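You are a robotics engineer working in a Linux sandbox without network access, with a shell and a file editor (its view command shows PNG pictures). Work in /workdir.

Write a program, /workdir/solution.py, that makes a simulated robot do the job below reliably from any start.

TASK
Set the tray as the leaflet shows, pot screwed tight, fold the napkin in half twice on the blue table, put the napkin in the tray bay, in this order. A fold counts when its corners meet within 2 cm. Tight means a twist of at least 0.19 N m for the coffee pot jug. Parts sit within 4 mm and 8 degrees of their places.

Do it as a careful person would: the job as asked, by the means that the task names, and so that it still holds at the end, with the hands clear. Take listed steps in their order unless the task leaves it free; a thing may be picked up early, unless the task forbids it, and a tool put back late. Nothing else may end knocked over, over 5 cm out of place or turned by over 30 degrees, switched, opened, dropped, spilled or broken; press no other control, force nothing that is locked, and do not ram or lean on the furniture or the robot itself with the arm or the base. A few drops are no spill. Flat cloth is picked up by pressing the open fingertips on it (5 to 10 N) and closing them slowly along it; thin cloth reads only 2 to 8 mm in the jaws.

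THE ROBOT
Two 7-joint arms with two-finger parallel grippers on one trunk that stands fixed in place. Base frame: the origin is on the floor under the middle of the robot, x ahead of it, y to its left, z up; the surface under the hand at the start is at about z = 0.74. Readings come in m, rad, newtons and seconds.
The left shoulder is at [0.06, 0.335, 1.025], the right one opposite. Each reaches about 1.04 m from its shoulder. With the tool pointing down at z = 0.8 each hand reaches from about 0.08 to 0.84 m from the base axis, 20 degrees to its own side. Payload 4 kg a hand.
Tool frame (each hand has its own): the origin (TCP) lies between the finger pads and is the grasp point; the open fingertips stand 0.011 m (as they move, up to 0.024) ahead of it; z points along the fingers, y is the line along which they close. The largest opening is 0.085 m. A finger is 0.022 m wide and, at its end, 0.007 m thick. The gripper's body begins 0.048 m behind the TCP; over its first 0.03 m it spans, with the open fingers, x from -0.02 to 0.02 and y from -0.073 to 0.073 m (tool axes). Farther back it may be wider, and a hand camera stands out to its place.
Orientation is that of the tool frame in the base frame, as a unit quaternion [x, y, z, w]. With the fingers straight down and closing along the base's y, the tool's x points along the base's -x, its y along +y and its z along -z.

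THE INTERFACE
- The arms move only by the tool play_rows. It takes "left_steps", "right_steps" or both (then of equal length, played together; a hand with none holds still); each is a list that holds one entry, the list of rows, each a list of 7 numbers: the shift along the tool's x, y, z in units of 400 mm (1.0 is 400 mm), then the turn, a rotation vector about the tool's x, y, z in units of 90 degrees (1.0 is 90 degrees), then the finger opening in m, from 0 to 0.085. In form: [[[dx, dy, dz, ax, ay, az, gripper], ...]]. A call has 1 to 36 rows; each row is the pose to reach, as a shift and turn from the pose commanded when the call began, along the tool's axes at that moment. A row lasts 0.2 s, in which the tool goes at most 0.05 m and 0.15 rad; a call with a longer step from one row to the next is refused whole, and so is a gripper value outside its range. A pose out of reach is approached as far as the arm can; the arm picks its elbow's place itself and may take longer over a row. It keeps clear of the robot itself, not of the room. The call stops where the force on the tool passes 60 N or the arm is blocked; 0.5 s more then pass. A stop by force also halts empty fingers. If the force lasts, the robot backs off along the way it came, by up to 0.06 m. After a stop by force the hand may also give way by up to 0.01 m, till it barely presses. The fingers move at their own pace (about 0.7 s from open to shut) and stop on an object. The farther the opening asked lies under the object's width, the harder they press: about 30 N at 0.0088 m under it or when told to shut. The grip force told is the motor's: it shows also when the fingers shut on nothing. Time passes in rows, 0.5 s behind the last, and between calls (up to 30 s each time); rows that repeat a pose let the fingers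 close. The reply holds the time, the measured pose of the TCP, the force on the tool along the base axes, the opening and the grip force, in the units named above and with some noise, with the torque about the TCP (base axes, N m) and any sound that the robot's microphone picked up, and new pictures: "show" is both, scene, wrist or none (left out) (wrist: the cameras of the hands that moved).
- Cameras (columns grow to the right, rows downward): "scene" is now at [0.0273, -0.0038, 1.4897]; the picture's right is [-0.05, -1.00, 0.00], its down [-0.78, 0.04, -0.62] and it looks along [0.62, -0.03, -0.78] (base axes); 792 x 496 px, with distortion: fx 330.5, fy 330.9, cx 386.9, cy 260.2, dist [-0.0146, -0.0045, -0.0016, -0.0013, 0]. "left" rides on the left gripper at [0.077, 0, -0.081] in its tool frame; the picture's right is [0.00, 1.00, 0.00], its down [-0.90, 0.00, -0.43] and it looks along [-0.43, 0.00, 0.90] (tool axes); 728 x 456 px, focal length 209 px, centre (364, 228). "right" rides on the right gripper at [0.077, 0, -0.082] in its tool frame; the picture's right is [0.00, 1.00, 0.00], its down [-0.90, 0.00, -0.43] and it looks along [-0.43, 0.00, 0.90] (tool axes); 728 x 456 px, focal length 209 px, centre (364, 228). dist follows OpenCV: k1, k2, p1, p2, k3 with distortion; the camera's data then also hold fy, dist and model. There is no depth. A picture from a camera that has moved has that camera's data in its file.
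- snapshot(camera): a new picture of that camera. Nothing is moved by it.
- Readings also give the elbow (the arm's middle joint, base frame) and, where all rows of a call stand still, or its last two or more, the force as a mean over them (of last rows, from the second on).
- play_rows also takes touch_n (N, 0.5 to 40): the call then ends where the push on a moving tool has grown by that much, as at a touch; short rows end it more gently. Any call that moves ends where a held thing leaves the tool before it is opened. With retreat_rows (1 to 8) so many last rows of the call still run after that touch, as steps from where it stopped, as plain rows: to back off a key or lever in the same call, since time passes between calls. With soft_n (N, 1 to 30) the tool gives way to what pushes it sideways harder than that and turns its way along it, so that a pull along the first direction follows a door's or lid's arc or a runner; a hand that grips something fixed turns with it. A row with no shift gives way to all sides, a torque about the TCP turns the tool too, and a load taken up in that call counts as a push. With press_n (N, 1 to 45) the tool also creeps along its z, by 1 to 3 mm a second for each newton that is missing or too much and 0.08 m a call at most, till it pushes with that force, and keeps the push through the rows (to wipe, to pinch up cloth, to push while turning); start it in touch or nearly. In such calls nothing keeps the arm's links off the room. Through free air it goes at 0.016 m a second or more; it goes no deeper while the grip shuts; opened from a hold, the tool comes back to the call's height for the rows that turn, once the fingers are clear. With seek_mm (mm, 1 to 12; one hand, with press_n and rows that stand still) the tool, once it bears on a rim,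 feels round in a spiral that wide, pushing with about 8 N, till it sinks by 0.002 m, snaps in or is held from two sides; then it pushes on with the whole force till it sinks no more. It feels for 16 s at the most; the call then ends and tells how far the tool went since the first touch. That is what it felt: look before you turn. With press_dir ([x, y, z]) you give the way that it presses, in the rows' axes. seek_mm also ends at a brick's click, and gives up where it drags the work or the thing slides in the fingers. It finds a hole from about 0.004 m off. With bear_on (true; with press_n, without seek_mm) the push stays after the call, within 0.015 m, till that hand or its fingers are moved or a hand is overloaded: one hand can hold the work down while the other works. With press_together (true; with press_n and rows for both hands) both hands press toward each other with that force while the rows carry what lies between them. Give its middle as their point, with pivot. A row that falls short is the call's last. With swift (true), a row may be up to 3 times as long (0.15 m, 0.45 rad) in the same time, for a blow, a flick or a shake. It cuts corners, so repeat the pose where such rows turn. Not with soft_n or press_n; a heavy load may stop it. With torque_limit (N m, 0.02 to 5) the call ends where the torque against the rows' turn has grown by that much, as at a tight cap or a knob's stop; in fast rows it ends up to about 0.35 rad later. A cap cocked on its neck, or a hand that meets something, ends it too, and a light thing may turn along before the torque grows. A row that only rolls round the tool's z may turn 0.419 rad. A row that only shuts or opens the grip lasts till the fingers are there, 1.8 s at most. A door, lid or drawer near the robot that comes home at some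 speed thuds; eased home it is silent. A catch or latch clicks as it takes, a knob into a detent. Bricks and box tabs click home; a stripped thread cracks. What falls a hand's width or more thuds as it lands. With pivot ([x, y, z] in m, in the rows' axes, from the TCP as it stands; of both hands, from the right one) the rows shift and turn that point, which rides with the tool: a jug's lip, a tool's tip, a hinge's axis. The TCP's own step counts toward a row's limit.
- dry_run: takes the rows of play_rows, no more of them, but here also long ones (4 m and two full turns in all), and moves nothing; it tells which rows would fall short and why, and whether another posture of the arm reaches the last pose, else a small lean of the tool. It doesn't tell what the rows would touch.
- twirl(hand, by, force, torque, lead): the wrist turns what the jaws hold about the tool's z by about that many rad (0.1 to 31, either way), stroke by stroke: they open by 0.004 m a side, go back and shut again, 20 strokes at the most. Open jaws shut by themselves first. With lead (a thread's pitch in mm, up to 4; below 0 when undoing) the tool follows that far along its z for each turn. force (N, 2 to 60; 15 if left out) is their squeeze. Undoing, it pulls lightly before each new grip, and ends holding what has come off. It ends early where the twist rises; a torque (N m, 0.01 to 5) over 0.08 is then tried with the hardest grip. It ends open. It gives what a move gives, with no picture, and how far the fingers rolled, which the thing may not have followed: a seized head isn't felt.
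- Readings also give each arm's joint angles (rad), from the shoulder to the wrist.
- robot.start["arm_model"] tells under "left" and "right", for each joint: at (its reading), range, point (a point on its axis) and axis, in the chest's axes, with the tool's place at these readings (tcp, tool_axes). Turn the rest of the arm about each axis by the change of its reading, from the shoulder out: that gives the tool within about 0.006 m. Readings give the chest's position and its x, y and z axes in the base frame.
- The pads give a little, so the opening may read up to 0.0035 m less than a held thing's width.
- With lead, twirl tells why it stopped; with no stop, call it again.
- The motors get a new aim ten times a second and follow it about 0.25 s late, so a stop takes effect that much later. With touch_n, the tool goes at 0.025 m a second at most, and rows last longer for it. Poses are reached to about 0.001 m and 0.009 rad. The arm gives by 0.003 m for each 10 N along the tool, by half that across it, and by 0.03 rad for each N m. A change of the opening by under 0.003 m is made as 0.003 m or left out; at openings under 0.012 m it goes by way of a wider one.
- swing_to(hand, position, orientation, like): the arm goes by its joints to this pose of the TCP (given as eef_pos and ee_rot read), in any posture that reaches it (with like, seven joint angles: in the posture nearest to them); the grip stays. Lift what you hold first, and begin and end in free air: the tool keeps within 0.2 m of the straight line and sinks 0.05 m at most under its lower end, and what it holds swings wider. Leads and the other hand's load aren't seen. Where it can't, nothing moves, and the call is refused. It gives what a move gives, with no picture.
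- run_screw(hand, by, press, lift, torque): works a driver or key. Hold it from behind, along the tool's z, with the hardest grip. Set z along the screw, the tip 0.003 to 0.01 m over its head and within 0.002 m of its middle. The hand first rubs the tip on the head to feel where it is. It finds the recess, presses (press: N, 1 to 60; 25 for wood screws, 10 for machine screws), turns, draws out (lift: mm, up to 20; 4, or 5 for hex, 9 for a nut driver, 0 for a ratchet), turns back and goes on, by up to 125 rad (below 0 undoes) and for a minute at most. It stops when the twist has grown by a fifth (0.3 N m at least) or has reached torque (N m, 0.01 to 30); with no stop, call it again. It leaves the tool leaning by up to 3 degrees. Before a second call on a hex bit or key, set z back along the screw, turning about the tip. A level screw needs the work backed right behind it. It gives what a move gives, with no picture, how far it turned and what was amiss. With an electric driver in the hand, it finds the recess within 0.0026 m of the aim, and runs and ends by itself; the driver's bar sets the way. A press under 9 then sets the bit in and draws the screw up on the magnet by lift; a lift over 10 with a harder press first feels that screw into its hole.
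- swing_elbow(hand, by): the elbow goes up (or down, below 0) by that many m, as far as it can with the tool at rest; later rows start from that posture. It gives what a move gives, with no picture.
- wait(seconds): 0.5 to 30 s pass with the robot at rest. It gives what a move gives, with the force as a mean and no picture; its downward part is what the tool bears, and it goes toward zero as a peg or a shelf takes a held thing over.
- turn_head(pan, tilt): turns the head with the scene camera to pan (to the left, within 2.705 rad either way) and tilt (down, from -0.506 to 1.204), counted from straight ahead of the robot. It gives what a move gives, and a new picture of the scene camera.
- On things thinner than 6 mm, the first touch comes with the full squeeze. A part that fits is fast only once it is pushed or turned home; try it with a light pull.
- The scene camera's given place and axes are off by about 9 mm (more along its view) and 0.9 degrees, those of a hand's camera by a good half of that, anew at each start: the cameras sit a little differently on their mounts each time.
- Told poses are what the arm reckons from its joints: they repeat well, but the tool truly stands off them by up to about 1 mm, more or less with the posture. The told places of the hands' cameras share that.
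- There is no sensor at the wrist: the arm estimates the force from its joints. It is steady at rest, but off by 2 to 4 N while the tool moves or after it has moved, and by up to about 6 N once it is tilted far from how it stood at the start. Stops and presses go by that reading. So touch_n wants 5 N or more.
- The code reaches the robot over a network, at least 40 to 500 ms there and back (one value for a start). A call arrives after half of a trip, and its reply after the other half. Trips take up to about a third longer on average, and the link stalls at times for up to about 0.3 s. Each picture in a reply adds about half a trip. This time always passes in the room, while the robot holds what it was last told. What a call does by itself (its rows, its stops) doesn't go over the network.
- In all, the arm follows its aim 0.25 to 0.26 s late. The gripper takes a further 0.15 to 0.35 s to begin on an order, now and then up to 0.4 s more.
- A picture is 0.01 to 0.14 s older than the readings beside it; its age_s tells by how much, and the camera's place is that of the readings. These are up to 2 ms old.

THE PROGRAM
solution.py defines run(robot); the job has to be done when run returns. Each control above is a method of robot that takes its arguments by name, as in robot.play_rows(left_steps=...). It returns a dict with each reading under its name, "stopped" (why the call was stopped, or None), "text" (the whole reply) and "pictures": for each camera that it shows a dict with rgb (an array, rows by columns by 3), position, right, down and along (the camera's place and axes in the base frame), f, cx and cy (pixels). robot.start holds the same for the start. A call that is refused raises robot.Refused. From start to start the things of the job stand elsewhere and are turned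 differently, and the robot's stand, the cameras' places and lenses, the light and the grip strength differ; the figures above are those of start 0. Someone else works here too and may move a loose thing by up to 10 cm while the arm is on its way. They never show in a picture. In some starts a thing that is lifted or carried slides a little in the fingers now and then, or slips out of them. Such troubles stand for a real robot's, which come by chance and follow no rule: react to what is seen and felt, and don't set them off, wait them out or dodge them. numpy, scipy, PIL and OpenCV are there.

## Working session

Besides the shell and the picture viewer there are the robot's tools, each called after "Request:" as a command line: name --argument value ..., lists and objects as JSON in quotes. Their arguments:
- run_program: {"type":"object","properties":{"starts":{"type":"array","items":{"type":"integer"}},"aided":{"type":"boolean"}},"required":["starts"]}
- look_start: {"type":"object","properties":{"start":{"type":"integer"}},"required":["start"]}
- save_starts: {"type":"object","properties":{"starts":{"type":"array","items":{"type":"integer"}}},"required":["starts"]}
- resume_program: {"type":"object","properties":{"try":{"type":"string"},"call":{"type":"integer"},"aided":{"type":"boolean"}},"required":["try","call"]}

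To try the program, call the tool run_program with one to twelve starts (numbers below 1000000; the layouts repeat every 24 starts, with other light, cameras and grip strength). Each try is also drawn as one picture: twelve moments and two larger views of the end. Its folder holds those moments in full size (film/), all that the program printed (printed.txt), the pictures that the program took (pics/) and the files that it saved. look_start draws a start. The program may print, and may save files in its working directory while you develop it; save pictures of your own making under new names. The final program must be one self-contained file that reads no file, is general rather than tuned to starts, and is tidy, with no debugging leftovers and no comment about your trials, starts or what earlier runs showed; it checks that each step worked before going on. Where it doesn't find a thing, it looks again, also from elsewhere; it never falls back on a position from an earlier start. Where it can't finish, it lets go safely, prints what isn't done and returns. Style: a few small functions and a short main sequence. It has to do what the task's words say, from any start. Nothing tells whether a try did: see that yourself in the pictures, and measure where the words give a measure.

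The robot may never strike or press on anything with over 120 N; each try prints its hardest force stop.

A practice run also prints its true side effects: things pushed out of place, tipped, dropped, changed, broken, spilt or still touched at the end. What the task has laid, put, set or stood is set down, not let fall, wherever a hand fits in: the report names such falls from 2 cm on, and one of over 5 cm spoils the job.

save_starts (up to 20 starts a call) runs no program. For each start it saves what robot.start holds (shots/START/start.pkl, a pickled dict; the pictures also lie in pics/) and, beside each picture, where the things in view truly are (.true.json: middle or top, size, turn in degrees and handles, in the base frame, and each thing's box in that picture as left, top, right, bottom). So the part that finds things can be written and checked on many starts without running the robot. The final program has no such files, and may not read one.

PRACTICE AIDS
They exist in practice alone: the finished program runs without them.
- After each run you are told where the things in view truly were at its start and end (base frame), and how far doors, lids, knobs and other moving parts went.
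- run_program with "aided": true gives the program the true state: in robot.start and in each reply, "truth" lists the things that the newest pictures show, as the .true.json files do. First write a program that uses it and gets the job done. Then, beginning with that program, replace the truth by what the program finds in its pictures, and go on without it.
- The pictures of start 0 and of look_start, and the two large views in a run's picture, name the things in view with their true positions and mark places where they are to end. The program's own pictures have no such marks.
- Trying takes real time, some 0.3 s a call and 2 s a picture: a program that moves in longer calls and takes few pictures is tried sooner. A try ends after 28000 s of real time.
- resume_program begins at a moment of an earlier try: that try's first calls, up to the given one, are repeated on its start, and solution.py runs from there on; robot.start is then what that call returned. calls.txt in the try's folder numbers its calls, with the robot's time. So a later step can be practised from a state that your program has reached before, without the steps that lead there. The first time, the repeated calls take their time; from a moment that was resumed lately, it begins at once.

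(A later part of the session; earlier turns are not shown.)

Request:
run_program --starts '[1205,1229,1253,1277,1301,1210,1219,1243,1203,1227,1242,1266]' --aided true

```text
start 1205: the program ran to its end; ended at 144 s after 57 calls; force stops 0; side effects: none; picture: runs/081_start1205/film.png
truly, at the start (base frame, m): coffee pot boiler middle [0.7, -0.075, 0.772], turned -90.0 degrees; coffee funnel middle [0.425, -0.244, 0.779], turned -86.0 degrees; filter gasket middle [0.43, -0.314, 0.762], turned -86.0 degrees; coffee pot lid middle [0.603, -0.097, 0.757], turned -91.0 degrees; demitasse middle [0.455, -0.478, 0.762], turned -108.0 degrees; demitasse middle [0.472, -0.63, 0.762], turned 56.0 degrees; blue sugar bowl middle [0.847, -0.047, 0.758], turned 162.0 degrees; sugar bowl lid middle [0.548, -0.012, 0.755], turned -84.0 degrees; coffee pot jug middle [0.41, -0.106, 0.775], turned 100.0 degrees; napkin middle [0.571, 0.205, 0.74], its own corners [[0.374, 0.306, 0.741], [0.467, 0.019, 0.741], [0.758, 0.107, 0.741], [0.664, 0.394, 0.742]], 100% lying open; blue table top [0.715, -0.1, 0.74], turned -90.0 degrees; tray bay top [0.62, -0.432, 0.745], turned -90.0 degrees; coffee tray middle [0.62, -0.35, 0.75], turned -90.0 degrees; funnel rest middle [0.427, -0.279, 0.759], turned -86.0 degrees; coffee tray leaflet middle [0.889, -0.34, 0.873], turned -96.0 degrees
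truly, at the end (base frame, m): coffee pot boiler middle [0.7, -0.075, 0.772], turned -90.0 degrees; coffee funnel middle [0.425, -0.244, 0.779], turned -86.0 degrees; filter gasket middle [0.43, -0.314, 0.762], turned -86.0 degrees; coffee pot lid middle [0.603, -0.097, 0.757], turned -91.0 degrees; demitasse middle [0.455, -0.478, 0.762], turned -108.0 degrees; demitasse middle [0.472, -0.63, 0.762], turned 56.0 degrees; blue sugar bowl middle [0.847, -0.047, 0.758], turned 162.0 degrees; sugar bowl lid middle [0.548, -0.012, 0.755], turned -84.0 degrees; coffee pot jug middle [0.41, -0.106, 0.775], turned 100.0 degrees; napkin middle [0.614, -0.443, 0.753], its own corners [[0.542, -0.517, 0.747], [0.545, -0.514, 0.747], [0.549, -0.512, 0.747], [0.549, -0.511, 0.751]], 25% lying open; blue table top [0.715, -0.1, 0.74], turned -90.0 degrees; tray bay top [0.62, -0.432, 0.745], turned -90.0 degrees; coffee tray middle [0.62, -0.35, 0.75], turned -90.0 degrees; funnel rest middle [0.427, -0.279, 0.759], turned -86.0 degrees; coffee tray leaflet middle [0.889, -0.34, 0.873], turned -96.0 degrees

start 1229: the program ran to its end; ended at 143 s after 57 calls; force stops 0; side effects: none; picture: runs/081_start1229/film.png
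truly, at the start (base frame, m): coffee pot boiler middle [0.7, -0.075, 0.772], turned -90.0 degrees; coffee funnel middle [0.425, -0.244, 0.779], turned -86.0 degrees; filter gasket middle [0.43, -0.314, 0.762], turned -86.0 degrees; coffee pot lid middle [0.603, -0.097, 0.757], turned -91.0 degrees; demitasse middle [0.455, -0.478, 0.762], turned -108.0 degrees; demitasse middle [0.472, -0.629, 0.762], turned 56.0 degrees; blue sugar bowl middle [0.847, -0.047, 0.758], turned 162.0 degrees; sugar bowl lid middle [0.548, -0.012, 0.755], turned -84.0 degrees; coffee pot jug middle [0.41, -0.106, 0.775], turned 100.0 degrees; napkin middle [0.571, 0.205, 0.74], its own corners [[0.374, 0.306, 0.741], [0.467, 0.019, 0.741], [0.758, 0.108, 0.741], [0.664, 0.395, 0.742]], 100% lying open; blue table top [0.715, -0.1, 0.74], turned -90.0 degrees; tray bay top [0.62, -0.432, 0.745], turned -90.0 degrees; coffee tray middle [0.62, -0.35, 0.75], turned -90.0 degrees; funnel rest middle [0.427, -0.279, 0.759], turned -86.0 degrees; coffee tray leaflet middle [0.889, -0.34, 0.873], turned -96.0 degrees
truly, at the end (base frame, m): coffee pot boiler middle [0.7, -0.075, 0.772], turned -90.0 degrees; coffee funnel middle [0.425, -0.244, 0.779], turned -86.0 degrees; filter gasket middle [0.43, -0.314, 0.762], turned -86.0 degrees; coffee pot lid middle [0.603, -0.097, 0.757], turned -91.0 degrees; demitasse middle [0.455, -0.478, 0.762], turned -108.0 degrees; demitasse middle [0.472, -0.629, 0.762], turned 56.0 degrees; blue sugar bowl middle [0.847, -0.047, 0.758], turned 162.0 degrees; sugar bowl lid middle [0.548, -0.012, 0.755], turned -84.0 degrees; coffee pot jug middle [0.41, -0.106, 0.775], turned 100.0 degrees; napkin middle [0.62, -0.446, 0.755], its own corners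 [[0.543, -0.503, 0.751], [0.549, -0.515, 0.749], [0.553, -0.514, 0.749], [0.555, -0.51, 0.757]], 24% lying open; blue table top [0.715, -0.1, 0.74], turned -90.0 degrees; tray bay top [0.62, -0.432, 0.745], turned -90.0 degrees; coffee tray middle [0.62, -0.35, 0.75], turned -90.0 degrees; funnel rest middle [0.427, -0.279, 0.759], turned -86.0 degrees; coffee tray leaflet middle [0.889, -0.34, 0.873], turned -96.0 degrees

start 1253: the program ran to its end; ended at 153 s after 57 calls; force stops 0; side effects: none; picture: runs/081_start1253/film.png
truly, at the start (base frame, m): coffee pot boiler middle [0.7, -0.075, 0.772], turned -90.0 degrees; coffee funnel middle [0.425, -0.244, 0.779], turned -86.0 degrees; filter gasket middle [0.43, -0.314, 0.762], turned -86.0 degrees; coffee pot lid middle [0.603, -0.097, 0.757], turned -91.0 degrees; demitasse middle [0.455, -0.478, 0.762], turned -108.0 degrees; demitasse middle [0.472, -0.63, 0.762], turned 56.0 degrees; blue sugar bowl middle [0.847, -0.047, 0.758], turned 162.0 degrees; sugar bowl lid middle [0.548, -0.012, 0.755], turned -84.0 degrees; coffee pot jug middle [0.41, -0.106, 0.775], turned 100.0 degrees; napkin middle [0.571, 0.205, 0.74], its own corners [[0.374, 0.306, 0.741], [0.467, 0.019, 0.741], [0.758, 0.107, 0.741], [0.664, 0.394, 0.742]], 100% lying open; blue table top [0.715, -0.1, 0.74], turned -90.0 degrees; tray bay top [0.62, -0.432, 0.745], turned -90.0 degrees; coffee tray middle [0.62, -0.35, 0.75], turned -90.0 degrees; funnel rest middle [0.427, -0.279, 0.759], turned -86.0 degrees; coffee tray leaflet middle [0.889, -0.34, 0.873], turned -96.0 degrees
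truly, at the end (base frame, m): coffee pot boiler middle [0.7, -0.075, 0.772], turned -90.0 degrees; coffee funnel middle [0.425, -0.244, 0.779], turned -86.0 degrees; filter gasket middle [0.43, -0.314, 0.762], turned -86.0 degrees; coffee pot lid middle [0.603, -0.097, 0.757], turned -91.0 degrees; demitasse middle [0.455, -0.478, 0.762], turned -108.0 degrees; demitasse middle [0.472, -0.63, 0.762], turned 56.0 degrees; blue sugar bowl middle [0.847, -0.047, 0.758], turned 162.0 degrees; sugar bowl lid middle [0.548, -0.012, 0.755], turned -84.0 degrees; coffee pot jug middle [0.41, -0.106, 0.775], turned 100.0 degrees; napkin middle [0.616, -0.453, 0.752], its own corners [[0.539, -0.513, 0.748], [0.537, -0.511, 0.748], [0.545, -0.51, 0.747], [0.549, -0.514, 0.753]], 25% lying open; blue table top [0.715, -0.1, 0.74], turned -90.0 degrees; tray bay top [0.62, -0.432, 0.745], turned -90.0 degrees; coffee tray middle [0.62, -0.35, 0.75], turned -90.0 degrees; funnel rest middle [0.427, -0.279, 0.759], turned -86.0 degrees; coffee tray leaflet middle [0.889, -0.34, 0.873], turned -96.0 degrees

start 1277: the program ran to its end; ended at 156 s after 57 calls; force stops 0; side effects: none; picture: runs/081_start1277/film.png
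truly, at the start (base frame, m): coffee pot boiler middle [0.7, -0.075, 0.772], turned -90.0 degrees; coffee funnel middle [0.425, -0.244, 0.779], turned -86.0 degrees; filter gasket middle [0.43, -0.314, 0.762], turned -86.0 degrees; coffee pot lid middle [0.603, -0.097, 0.757], turned -91.0 degrees; demitasse middle [0.455, -0.478, 0.762], turned -108.0 degrees; demitasse middle [0.472, -0.629, 0.762], turned 56.0 degrees; blue sugar bowl middle [0.847, -0.047, 0.758], turned 162.0 degrees; sugar bowl lid middle [0.548, -0.012, 0.755], turned -84.0 degrees; coffee pot jug middle [0.41, -0.106, 0.775], turned 100.0 degrees; napkin middle [0.571, 0.205, 0.74], its own corners [[0.374, 0.306, 0.741], [0.467, 0.019, 0.741], [0.758, 0.108, 0.741], [0.664, 0.395, 0.742]], 100% lying open; tray bay top [0.62, -0.432, 0.745], turned -90.0 degrees; funnel rest middle [0.427, -0.279, 0.759], turned -86.0 degrees; coffee tray middle [0.62, -0.35, 0.75], turned -90.0 degrees
truly, at the end (base frame, m): coffee pot boiler middle [0.7, -0.075, 0.772], turned -90.0 degrees; coffee funnel middle [0.425, -0.244, 0.779], turned -86.0 degrees; filter gasket middle [0.43, -0.314, 0.762], turned -86.0 degrees; coffee pot lid middle [0.603, -0.097, 0.757], turned -91.0 degrees; demitasse middle [0.455, -0.478, 0.762], turned -108.0 degrees; demitasse middle [0.472, -0.629, 0.762], turned 56.0 degrees; blue sugar bowl middle [0.847, -0.047, 0.758], turned 162.0 degrees; sugar bowl lid middle [0.548, -0.012, 0.755], turned -84.0 degrees; coffee pot jug middle [0.425, -0.163, 0.775], turned 98.0 degrees; napkin middle [0.614, -0.444, 0.751], its own corners [[0.537, -0.499, 0.748], [0.546, -0.516, 0.748], [0.554, -0.514, 0.747], [0.546, -0.509, 0.75]], 26% lying open; blue table top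 [0.715, -0.1, 0.74], turned -90.0 degrees; tray bay top [0.62, -0.432, 0.745], turned -90.0 degrees; coffee tray middle [0.62, -0.35, 0.75], turned -90.0 degrees; funnel rest middle [0.427, -0.279, 0.759], turned -86.0 degrees; coffee tray leaflet middle [0.889, -0.34, 0.873], turned -96.0 degrees

start 1301: the program ran to its end; ended at 147 s after 57 calls; force stops 0; side effects: none; picture: runs/081_start1301/film.png
truly, at the start (base frame, m): coffee pot boiler middle [0.7, -0.075, 0.772], turned -90.0 degrees; coffee funnel middle [0.425, -0.244, 0.779], turned -86.0 degrees; filter gasket middle [0.43, -0.314, 0.762], turned -86.0 degrees; coffee pot lid middle [0.603, -0.097, 0.757], turned -91.0 degrees; demitasse middle [0.455, -0.478, 0.762], turned -108.0 degrees; demitasse middle [0.472, -0.63, 0.762], turned 56.0 degrees; blue sugar bowl middle [0.847, -0.047, 0.758], turned 162.0 degrees; sugar bowl lid middle [0.548, -0.012, 0.755], turned -84.0 degrees; coffee pot jug middle [0.41, -0.106, 0.775], turned 100.0 degrees; napkin middle [0.571, 0.205, 0.74], its own corners [[0.374, 0.306, 0.741], [0.467, 0.019, 0.741], [0.758, 0.107, 0.741], [0.664, 0.394, 0.742]], 100% lying open; blue table top [0.715, -0.1, 0.74], turned -90.0 degrees; tray bay top [0.62, -0.432, 0.745], turned -90.0 degrees; coffee tray middle [0.62, -0.35, 0.75], turned -90.0 degrees; funnel rest middle [0.427, -0.279, 0.759], turned -86.0 degrees
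truly, at the end (base frame, m): coffee pot boiler middle [0.7, -0.075, 0.772], turned -90.0 degrees; coffee funnel middle [0.425, -0.244, 0.779], turned -86.0 degrees; filter gasket middle [0.43, -0.314, 0.762], turned -86.0 degrees; coffee pot lid middle [0.603, -0.097, 0.757], turned -91.0 degrees; demitasse middle [0.455, -0.478, 0.762], turned -108.0 degrees; demitasse middle [0.472, -0.63, 0.762], turned 56.0 degrees; blue sugar bowl middle [0.847, -0.047, 0.758], turned 162.0 degrees; sugar bowl lid middle [0.548, -0.012, 0.755], turned -84.0 degrees; coffee pot jug middle [0.41, -0.106, 0.775], turned 100.0 degrees; napkin middle [0.62, -0.445, 0.756], its own corners [[0.546, -0.519, 0.748], [0.547, -0.515, 0.747], [0.554, -0.513, 0.747], [0.552, -0.508, 0.753]], 23% lying open; blue table top [0.715, -0.1, 0.74], turned -90.0 degrees; tray bay top [0.62, -0.432, 0.745], turned -90.0 degrees; coffee tray middle [0.62, -0.35, 0.75], turned -90.0 degrees; funnel rest middle [0.427, -0.279, 0.759], turned -86.0 degrees; coffee tray leaflet middle [0.889, -0.34, 0.873], turned -96.0 degrees

start 1210: the program ran to its end; ended at 159 s after 57 calls; force stops 0; side effects: none; picture: runs/081_start1210/film.png
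truly, at the start (base frame, m): coffee pot boiler middle [0.891, -0.11, 0.772], turned -92.0 degrees; coffee funnel middle [0.482, -0.268, 0.779], turned -85.0 degrees; filter gasket middle [0.488, -0.338, 0.762], turned -85.0 degrees; coffee pot lid middle [0.698, -0.054, 0.757], turned -78.0 degrees; demitasse middle [0.488, -0.432, 0.762], turned -109.0 degrees; demitasse middle [0.472, -0.583, 0.762], turned 137.0 degrees; blue sugar bowl middle [0.481, -0.033, 0.758], turned -105.0 degrees; sugar bowl lid middle [0.615, -0.082, 0.755], turned -90.0 degrees; coffee pot jug middle [0.473, -0.139, 0.775], turned -22.0 degrees; napkin middle [0.696, 0.169, 0.74], its own corners [[0.542, 0.329, 0.741], [0.537, 0.027, 0.741], [0.84, 0.015, 0.741], [0.846, 0.317, 0.742]], 100% lying open; blue table top [0.765, -0.1, 0.74], turned -90.0 degrees; tray bay top [0.67, -0.432, 0.745], turned -90.0 degrees; funnel rest middle [0.485, -0.303, 0.759], turned -85.0 degrees; coffee tray middle [0.67, -0.35, 0.75], turned -90.0 degrees
truly, at the end (base frame, m): coffee pot boiler middle [0.891, -0.11, 0.772], turned -92.0 degrees; coffee funnel middle [0.482, -0.268, 0.779], turned -85.0 degrees; filter gasket middle [0.488, -0.338, 0.762], turned -85.0 degrees; coffee pot lid middle [0.698, -0.054, 0.757], turned -78.0 degrees; demitasse middle [0.488, -0.432, 0.762], turned -109.0 degrees; demitasse middle [0.472, -0.583, 0.762], turned 137.0 degrees; blue sugar bowl middle [0.481, -0.033, 0.758], turned -105.0 degrees; sugar bowl lid middle [0.615, -0.082, 0.755], turned -90.0 degrees; coffee pot jug middle [0.473, -0.139, 0.775], turned -22.0 degrees; napkin middle [0.661, -0.451, 0.75], its own corners [[0.583, -0.51, 0.748], [0.587, -0.517, 0.747], [0.593, -0.513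, 0.747], [0.594, -0.517, 0.751]], 25% lying open; blue table top [0.765, -0.1, 0.74], turned -90.0 degrees; tray bay top [0.67, -0.432, 0.745], turned -90.0 degrees; coffee tray middle [0.67, -0.35, 0.75], turned -90.0 degrees; funnel rest middle [0.485, -0.303, 0.759], turned -85.0 degrees; coffee tray leaflet middle [0.912, -0.403, 0.873], turned -88.0 degrees

start 1219: the program ran to its end; ended at 147 s after 57 calls; force stops 0; side effects: none; picture: runs/081_start1219/film.png
truly, at the start (base frame, m): coffee pot boiler middle [0.836, -0.073, 0.772], turned -102.0 degrees; coffee funnel middle [0.496, -0.315, 0.779], turned -97.0 degrees; filter gasket middle [0.487, -0.384, 0.762], turned -97.0 degrees; coffee pot lid middle [0.714, -0.078, 0.757], turned -68.0 degrees; demitasse middle [0.477, -0.476, 0.762], turned 150.0 degrees; demitasse middle [0.616, -0.626, 0.762], turned 51.0 degrees; blue sugar bowl middle [0.471, -0.034, 0.758], turned -80.0 degrees; sugar bowl lid middle [0.579, -0.07, 0.755], turned -172.0 degrees; coffee pot jug middle [0.487, -0.141, 0.775], turned 89.0 degrees; napkin middle [0.606, 0.219, 0.74], its own corners [[0.447, 0.374, 0.741], [0.452, 0.071, 0.741], [0.755, 0.07, 0.741], [0.751, 0.372, 0.742]], 100% lying open; blue table top [0.765, -0.1, 0.74], turned -90.0 degrees; tray bay top [0.67, -0.432, 0.745], turned -90.0 degrees; funnel rest middle [0.491, -0.35, 0.759], turned -97.0 degrees; coffee tray middle [0.67, -0.35, 0.75], turned -90.0 degrees
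truly, at the end (base frame, m): coffee pot boiler middle [0.836, -0.073, 0.772], turned -102.0 degrees; coffee funnel middle [0.496, -0.315, 0.779], turned -97.0 degrees; filter gasket middle [0.487, -0.384, 0.762], turned -97.0 degrees; coffee pot lid middle [0.714, -0.078, 0.757], turned -68.0 degrees; demitasse middle [0.477, -0.476, 0.762], turned 150.0 degrees; demitasse middle [0.616, -0.626, 0.762], turned 51.0 degrees; blue sugar bowl middle [0.471, -0.034, 0.758], turned -80.0 degrees; sugar bowl lid middle [0.579, -0.07, 0.755], turned -172.0 degrees; coffee pot jug middle [0.487, -0.141, 0.775], turned 89.0 degrees; napkin middle [0.663, -0.443, 0.75], its own corners [[0.587, -0.519, 0.747], [0.59, -0.513, 0.747], [0.602, -0.513, 0.747], [0.592, -0.505, 0.75]], 25% lying open; blue table top [0.765, -0.1, 0.74], turned -90.0 degrees; tray bay top [0.67, -0.432, 0.745], turned -90.0 degrees; coffee tray middle [0.67, -0.35, 0.75], turned -90.0 degrees; funnel rest middle [0.491, -0.35, 0.759], turned -97.0 degrees

start 1243: the program ran to its end; ended at 150 s after 57 calls; force stops 0; side effects: none; picture: runs/081_start1243/film.png
truly, at the start (base frame, m): coffee pot boiler middle [0.836, -0.073, 0.772], turned -102.0 degrees; coffee funnel middle [0.496, -0.315, 0.779], turned -97.0 degrees; filter gasket middle [0.487, -0.384, 0.762], turned -97.0 degrees; coffee pot lid middle [0.714, -0.078, 0.757], turned -68.0 degrees; demitasse middle [0.477, -0.476, 0.762], turned 150.0 degrees; demitasse middle [0.616, -0.626, 0.762], turned 51.0 degrees; blue sugar bowl middle [0.471, -0.034, 0.758], turned -80.0 degrees; sugar bowl lid middle [0.579, -0.07, 0.755], turned -172.0 degrees; coffee pot jug middle [0.487, -0.141, 0.775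], turned 89.0 degrees; napkin middle [0.606, 0.219, 0.74], its own corners [[0.447, 0.374, 0.741], [0.452, 0.071, 0.741], [0.755, 0.07, 0.741], [0.751, 0.372, 0.742]], 100% lying open; blue table top [0.765, -0.1, 0.74], turned -90.0 degrees; tray bay top [0.67, -0.432, 0.745], turned -90.0 degrees; funnel rest middle [0.491, -0.35, 0.759], turned -97.0 degrees; coffee tray middle [0.67, -0.35, 0.75], turned -90.0 degrees
truly, at the end (base frame, m): coffee pot boiler middle [0.836, -0.073, 0.772], turned -102.0 degrees; coffee funnel middle [0.496, -0.315, 0.779], turned -97.0 degrees; filter gasket middle [0.487, -0.384, 0.762], turned -97.0 degrees; coffee pot lid middle [0.714, -0.078, 0.757], turned -68.0 degrees; demitasse middle [0.477, -0.476, 0.762], turned 150.0 degrees; demitasse middle [0.616, -0.626, 0.762], turned 51.0 degrees; blue sugar bowl middle [0.471, -0.034, 0.758], turned -80.0 degrees; sugar bowl lid middle [0.579, -0.07, 0.755], turned -172.0 degrees; coffee pot jug middle [0.487, -0.141, 0.775], turned 89.0 degrees; napkin middle [0.665, -0.449, 0.751], its own corners [[0.586, -0.504, 0.748], [0.592, -0.515, 0.748], [0.599, -0.513, 0.747], [0.605, -0.52, 0.749]], 26% lying open; blue table top [0.765, -0.1, 0.74], turned -90.0 degrees; tray bay top [0.67, -0.432, 0.745], turned -90.0 degrees; coffee tray middle [0.67, -0.35, 0.75], turned -90.0 degrees; funnel rest middle [0.491, -0.35, 0.759], turned -97.0 degrees

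start 1203: the program ran to its end; ended at 147 s after 57 calls; force stops 0; side effects: none; picture: runs/081_start1203/film.png
truly, at the start (base frame, m): coffee pot boiler middle [0.829, -0.126, 0.772], turned -115.0 degrees; coffee funnel middle [0.52, -0.388, 0.779], turned -96.0 degrees; filter gasket middle [0.512, -0.458, 0.762], turned -96.0 degrees; coffee pot lid middle [0.722, -0.093, 0.757], turned -93.0 degrees; demitasse middle [0.642, -0.683, 0.762], turned 11.0 degrees; demitasse middle [0.537, -0.553, 0.762], turned 161.0 degrees; blue sugar bowl middle [0.548, -0.074, 0.758], turned -85.0 degrees; sugar bowl lid middle [0.624, -0.128, 0.755], turned -107.0 degrees; coffee pot jug middle [0.529, -0.2, 0.775], turned 96.0 degrees; napkin middle [0.678, 0.186, 0.74], its own corners [[0.57, 0.38, 0.741], [0.487, 0.089, 0.741], [0.778, 0.0, 0.741], [0.86, 0.291, 0.742]], 100% lying open; blue table top [0.815, -0.15, 0.74], turned -90.0 degrees; tray bay top [0.72, -0.482, 0.745], turned -90.0 degrees; funnel rest middle [0.516, -0.423, 0.759], turned -96.0 degrees; coffee tray middle [0.72, -0.4, 0.75], turned -90.0 degrees
truly, at the end (base frame, m): coffee pot boiler middle [0.829, -0.126, 0.772], turned -115.0 degrees; coffee funnel middle [0.52, -0.388, 0.779], turned -96.0 degrees; filter gasket middle [0.512, -0.458, 0.762], turned -96.0 degrees; coffee pot lid middle [0.722, -0.093, 0.757], turned -93.0 degrees; demitasse middle [0.642, -0.683, 0.762], turned 11.0 degrees; demitasse middle [0.537, -0.553, 0.762], turned 161.0 degrees; blue sugar bowl middle [0.548, -0.074, 0.758], turned -85.0 degrees; sugar bowl lid middle [0.624, -0.128, 0.755], turned -107.0 degrees; coffee pot jug middle [0.529, -0.2, 0.775], turned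 96.0 degrees; napkin middle [0.719, -0.495, 0.754], its own corners [[0.642, -0.568, 0.748], [0.645, -0.566, 0.747], [0.65, -0.563, 0.747], [0.654, -0.56, 0.755]], 24% lying open; blue table top [0.815, -0.15, 0.74], turned -90.0 degrees; tray bay top [0.72, -0.482, 0.745], turned -90.0 degrees; coffee tray middle [0.72, -0.4, 0.75], turned -90.0 degrees; funnel rest middle [0.516, -0.423, 0.759], turned -96.0 degrees; coffee tray leaflet middle [0.999, -0.43, 0.873], turned -102.0 degrees

start 1227: the program ran to its end; ended at 151 s after 57 calls; force stops 0; side effects: none; picture: runs/081_start1227/film.png
truly, at the start (base frame, m): coffee pot boiler middle [0.829, -0.126, 0.772], turned -115.0 degrees; coffee funnel middle [0.52, -0.388, 0.779], turned -96.0 degrees; filter gasket middle [0.512, -0.458, 0.762], turned -96.0 degrees; coffee pot lid middle [0.722, -0.093, 0.757], turned -93.0 degrees; demitasse middle [0.642, -0.683, 0.762], turned 11.0 degrees; demitasse middle [0.537, -0.553, 0.762], turned 161.0 degrees; blue sugar bowl middle [0.548, -0.074, 0.758], turned -85.0 degrees; sugar bowl lid middle [0.624, -0.128, 0.755], turned -107.0 degrees; coffee pot jug middle [0.529, -0.2, 0.775], turned 96.0 degrees; napkin middle [0.678, 0.186, 0.74], its own corners [[0.57, 0.38, 0.741], [0.487, 0.089, 0.741], [0.778, 0.0, 0.741], [0.86, 0.291, 0.742]], 100% lying open; blue table top [0.815, -0.15, 0.74], turned -90.0 degrees; tray bay top [0.72, -0.482, 0.745], turned -90.0 degrees; funnel rest middle [0.516, -0.423, 0.759], turned -96.0 degrees; coffee tray middle [0.72, -0.4, 0.75], turned -90.0 degrees
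truly, at the end (base frame, m): coffee pot boiler middle [0.829, -0.126, 0.772], turned -115.0 degrees; coffee funnel middle [0.52, -0.388, 0.779], turned -96.0 degrees; filter gasket middle [0.512, -0.458, 0.762], turned -96.0 degrees; coffee pot lid middle [0.722, -0.093, 0.757], turned -93.0 degrees; demitasse middle [0.642, -0.683, 0.762], turned 11.0 degrees; demitasse middle [0.537, -0.553, 0.762], turned 161.0 degrees; blue sugar bowl middle [0.548, -0.074, 0.758], turned -85.0 degrees; sugar bowl lid middle [0.624, -0.128, 0.755], turned -107.0 degrees; coffee pot jug middle [0.529, -0.2, 0.775], turned 96.0 degrees; napkin middle [0.717, -0.503, 0.751], its own corners [[0.643, -0.564, 0.749], [0.643, -0.57, 0.747], [0.647, -0.565, 0.747], [0.656, -0.572, 0.753]], 26% lying open; blue table top [0.815, -0.15, 0.74], turned -90.0 degrees; tray bay top [0.72, -0.482, 0.745], turned -90.0 degrees; coffee tray middle [0.72, -0.4, 0.75], turned -90.0 degrees; funnel rest middle [0.516, -0.423, 0.759], turned -96.0 degrees; coffee tray leaflet middle [0.999, -0.43, 0.873], turned -102.0 degrees

start 1242: the program ran to its end; ended at 175 s after 64 calls; force stops 0; side effects: none; picture: runs/081_start1242/film.png
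truly, at the start (base frame, m): coffee pot boiler middle [0.805, -0.078, 0.772], turned -114.0 degrees; coffee funnel middle [0.531, -0.25, 0.779], turned -102.0 degrees; filter gasket middle [0.517, -0.319, 0.762], turned -102.0 degrees; coffee pot lid middle [0.7, -0.08, 0.757], turned -90.0 degrees; demitasse middle [0.554, -0.439, 0.762], turned 45.0 degrees; demitasse middle [0.651, -0.593, 0.762], turned 28.0 degrees; blue sugar bowl middle [0.525, -0.021, 0.758], turned -159.0 degrees; sugar bowl lid middle [0.624, -0.097, 0.755], turned -89.0 degrees; coffee pot jug middle [0.518, -0.13, 0.775], turned -11.0 degrees; napkin middle [0.686, 0.198, 0.74], its own corners [[0.523, 0.349, 0.741], [0.535, 0.047, 0.741], [0.839, 0.053, 0.741], [0.827, 0.355, 0.742]], 100% lying open; blue table top [0.815, -0.1, 0.74], turned -90.0 degrees; tray bay top [0.72, -0.432, 0.745], turned -90.0 degrees; funnel rest middle [0.524, -0.284, 0.759], turned -102.0 degrees; coffee tray middle [0.72, -0.35, 0.75], turned -90.0 degrees
truly, at the end (base frame, m): coffee pot boiler middle [0.805, -0.078, 0.772], turned -114.0 degrees; coffee funnel middle [0.531, -0.25, 0.779], turned -102.0 degrees; filter gasket middle [0.517, -0.319, 0.762], turned -102.0 degrees; coffee pot lid middle [0.7, -0.08, 0.757], turned -90.0 degrees; demitasse middle [0.554, -0.439, 0.762], turned 45.0 degrees; demitasse middle [0.651, -0.593, 0.762], turned 28.0 degrees; blue sugar bowl middle [0.525, -0.021, 0.758], turned -159.0 degrees; sugar bowl lid middle [0.624, -0.097, 0.755], turned -89.0 degrees; coffee pot jug middle [0.518, -0.13, 0.775], turned -11.0 degrees; napkin middle [0.715, -0.45, 0.75], its own corners [[0.638, -0.508, 0.748], [0.643, -0.517, 0.748], [0.648, -0.514, 0.747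], [0.648, -0.515, 0.752]], 26% lying open; blue table top [0.815, -0.1, 0.74], turned -90.0 degrees; tray bay top [0.72, -0.432, 0.745], turned -90.0 degrees; coffee tray middle [0.72, -0.35, 0.75], turned -90.0 degrees; funnel rest middle [0.524, -0.284, 0.759], turned -102.0 degrees; coffee tray leaflet middle [1.01, -0.255, 0.873], turned -89.0 degrees

start 1266: the program ran to its end; ended at 171 s after 64 calls; force stops 0; side effects: none; picture: runs/081_start1266/film.png
truly, at the start (base frame, m): coffee pot boiler middle [0.805, -0.078, 0.772], turned -114.0 degrees; coffee funnel middle [0.531, -0.25, 0.779], turned -102.0 degrees; filter gasket middle [0.516, -0.319, 0.762], turned -102.0 degrees; coffee pot lid middle [0.7, -0.08, 0.757], turned -90.0 degrees; demitasse middle [0.554, -0.439, 0.762], turned 45.0 degrees; demitasse middle [0.651, -0.594, 0.762], turned 28.0 degrees; blue sugar bowl middle [0.525, -0.021, 0.758], turned -159.0 degrees; sugar bowl lid middle [0.624, -0.097, 0.755], turned -89.0 degrees; coffee pot jug middle [0.518, -0.13, 0.775], turned -11.0 degrees; napkin middle [0.686, 0.198, 0.74], its own corners [[0.523, 0.349, 0.741], [0.535, 0.047, 0.741], [0.839, 0.053, 0.741], [0.827, 0.355, 0.742]], 100% lying open; blue table top [0.815, -0.1, 0.74], turned -90.0 degrees; tray bay top [0.72, -0.432, 0.745], turned -90.0 degrees; funnel rest middle [0.524, -0.284, 0.759], turned -102.0 degrees; coffee tray middle [0.72, -0.35, 0.75], turned -90.0 degrees
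truly, at the end (base frame, m): coffee pot boiler middle [0.805, -0.078, 0.772], turned -114.0 degrees; coffee funnel middle [0.531, -0.25, 0.779], turned -102.0 degrees; filter gasket middle [0.516, -0.319, 0.762], turned -102.0 degrees; coffee pot lid middle [0.7, -0.08, 0.757], turned -90.0 degrees; demitasse middle [0.554, -0.439, 0.762], turned 45.0 degrees; demitasse middle [0.651, -0.594, 0.762], turned 28.0 degrees; blue sugar bowl middle [0.525, -0.021, 0.758], turned -159.0 degrees; sugar bowl lid middle [0.624, -0.097, 0.755], turned -89.0 degrees; coffee pot jug middle [0.518, -0.13, 0.775], turned -11.0 degrees; napkin middle [0.716, -0.455, 0.753], its own corners [[0.641, -0.513, 0.749], [0.638, -0.518, 0.747], [0.642, -0.514, 0.747], [0.652, -0.518, 0.751]], 24% lying open; blue table top [0.815, -0.1, 0.74], turned -90.0 degrees; tray bay top [0.72, -0.432, 0.745], turned -90.0 degrees; coffee tray middle [0.72, -0.35, 0.75], turned -90.0 degrees; funnel rest middle [0.524, -0.284, 0.759], turned -102.0 degrees; coffee tray leaflet middle [1.01, -0.255, 0.873], turned -89.0 degrees
```

```bash
cd /workdir; K=over python dev/t14.py 081; grep -h "NOT OK" runs/081_*/log.txt | cut -c1-160; cat runs/081_*/printed.txt
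```

```text
081 1242 len 134 slack 35 slide   2 top 40 edge 454| after len 136 slide   0 c0  -4   6 c3   6   2 b  -3   5| S 12 13 0.41
081 1243 len 134 slack 39 slide  -2 top 40 edge 404| after len 134 slide  -0 c0  -6  10 c3  14  -6 b  -5   5| S 26 25 0.41
081 1227 len 136 slack 31 slide   2 top 43 edge 454| after len 136 slide   0 c0   0   5 c3  16  -4 b  -3   4| S 18 16 0.41
081 1253 len 136 slack 28 slide   4 top 37 edge 354| after len 140 slide   2 c0   4   4 c3  14  -2 b  -3   5| S 22 13 0.41
081 1266 len 136 slack 27 slide   6 top 42 edge 454| after len 139 slide   0 c0   3   5 c3  14   1 b  -2   4| S 19 15 0.41
081 1210 len 137 slack 32 slide  -2 top 43 edge 404| after len 139 slide   0 c0  -4   9 c3   8  -2 b  -3   4| S 16 13 0.41
081 1229 len 140 slack 24 slide  -2 top 40 edge 354| after len 144 slide   0 c0  -6  16 c3   6   4 b  -1   5| S 23 15 0.41
081 1203 len 142 slack 16 slide   4 top 41 edge 454| after len 146 slide   0 c0   2  -1 c3  12   1 b  -1   2| S 16 16 0.41
081 1277 len 142 slack 33 slide -12 top 41 edge 354| after len 143 slide   0 c0  -7  16 c3   2   4 b  -6   2| S 20 23 0.41
081 1205 len 143 slack 15 slide   4 top 41 edge 354| after len 145 slide   0 c0  -0   1 c3   6   1 b  -3   4| S 11 10 0.41
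081 1219 len 144 slack 21 slide  -2 top 29 edge 404| after len 146 slide   0 c0  -4   0 c3  -1   7 b  -8   6| S 19 16 0.41
081 1301 len 146 slack 15 slide  -3 top 40 edge 354| after len 147 slide   0 c0   0  -3 c3   6   2 b  -2   2| S 13 13 0.41
70 NOT OK right [-1.9 -9.1 4.2] [0.96 1.25 -0.81 0.98 1.45 1.31 2.87] None
76 NOT OK right [-1.5 -10.7 4.8] [0.96 1.25 -0.82 0.98 1.46 1.31 2.87] None
92 NOT OK right [-2.3 -11.9 5.9] [0.96 1.24 -0.82 0.99 1.46 1.31 2.86] None
93 NOT OK right [-2.7 -10.5 4.9] [0.96 1.25 -0.83 0.98 1.46 1.32 2.88] None
```

```bash
cd /workdir; cat dev/t14.py
```

```text
import os, sys, json, glob, numpy as np
def S(C): return np.linalg.norm(C[:,None]-C[None],axis=-1).max()
R=[]
for r in sys.argv[1:]:
    for d in sorted(glob.glob(f'runs/{r}_*')):
      try: P=[json.loads(l) for l in open(d+'/probe.txt')]
      except Exception: continue
      F=[p for p in P if p['tag'] in ('flip','look')]; s=[p for p in P if p['tag']=='scoop']; q=[p for p in P if p['tag']=='pat']
      if not F or not q: continue
      p=F[-1]; C=np.array(p['C'])*1000; m=C[1:3].mean(0); b=np.array(s[0]['C'])[1:3].mean(0)*1000
      cr=np.array(p['box'])[:,1].max()*1000; tip=np.array(p['tips'][1])*1000; t0=np.array(s[0]['tips'][1])*1000
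      T=np.array(q[0]['C'])*1000; m2=T[1:3].mean(0); cr2=np.array(q[0]['box'])[:,1].max()*1000
      R.append((cr-m[1],'%s %s len %3.0f slack %2.0f slide %3.0f top %2.0f edge %3.0f| after len %3.0f slide %3.0f c0 %3.0f %3.0f c3 %3.0f %3.0f b %3.0f %3.0f| S %2.0f %2.0f'%(d[5:8],d[-4:],cr-m[1],t0[1]-b[1]-(cr-m[1])-(cr-tip[1]),m[1]-b[1],p['top']*1000-740,p['edge']*1000,cr2-m2[1],m2[1]-m[1],*(T[0]-m2)[:2],*(T[3]-m2)[:2],*(T[1]-T[2])[:2],S(T),S(np.array(q[-1]['C'])*1000))+' '+' '.join(str(p['V'].get(k)) for k in os.environ.get('K','').split())))
for r in sorted(R): print(r[1])
```

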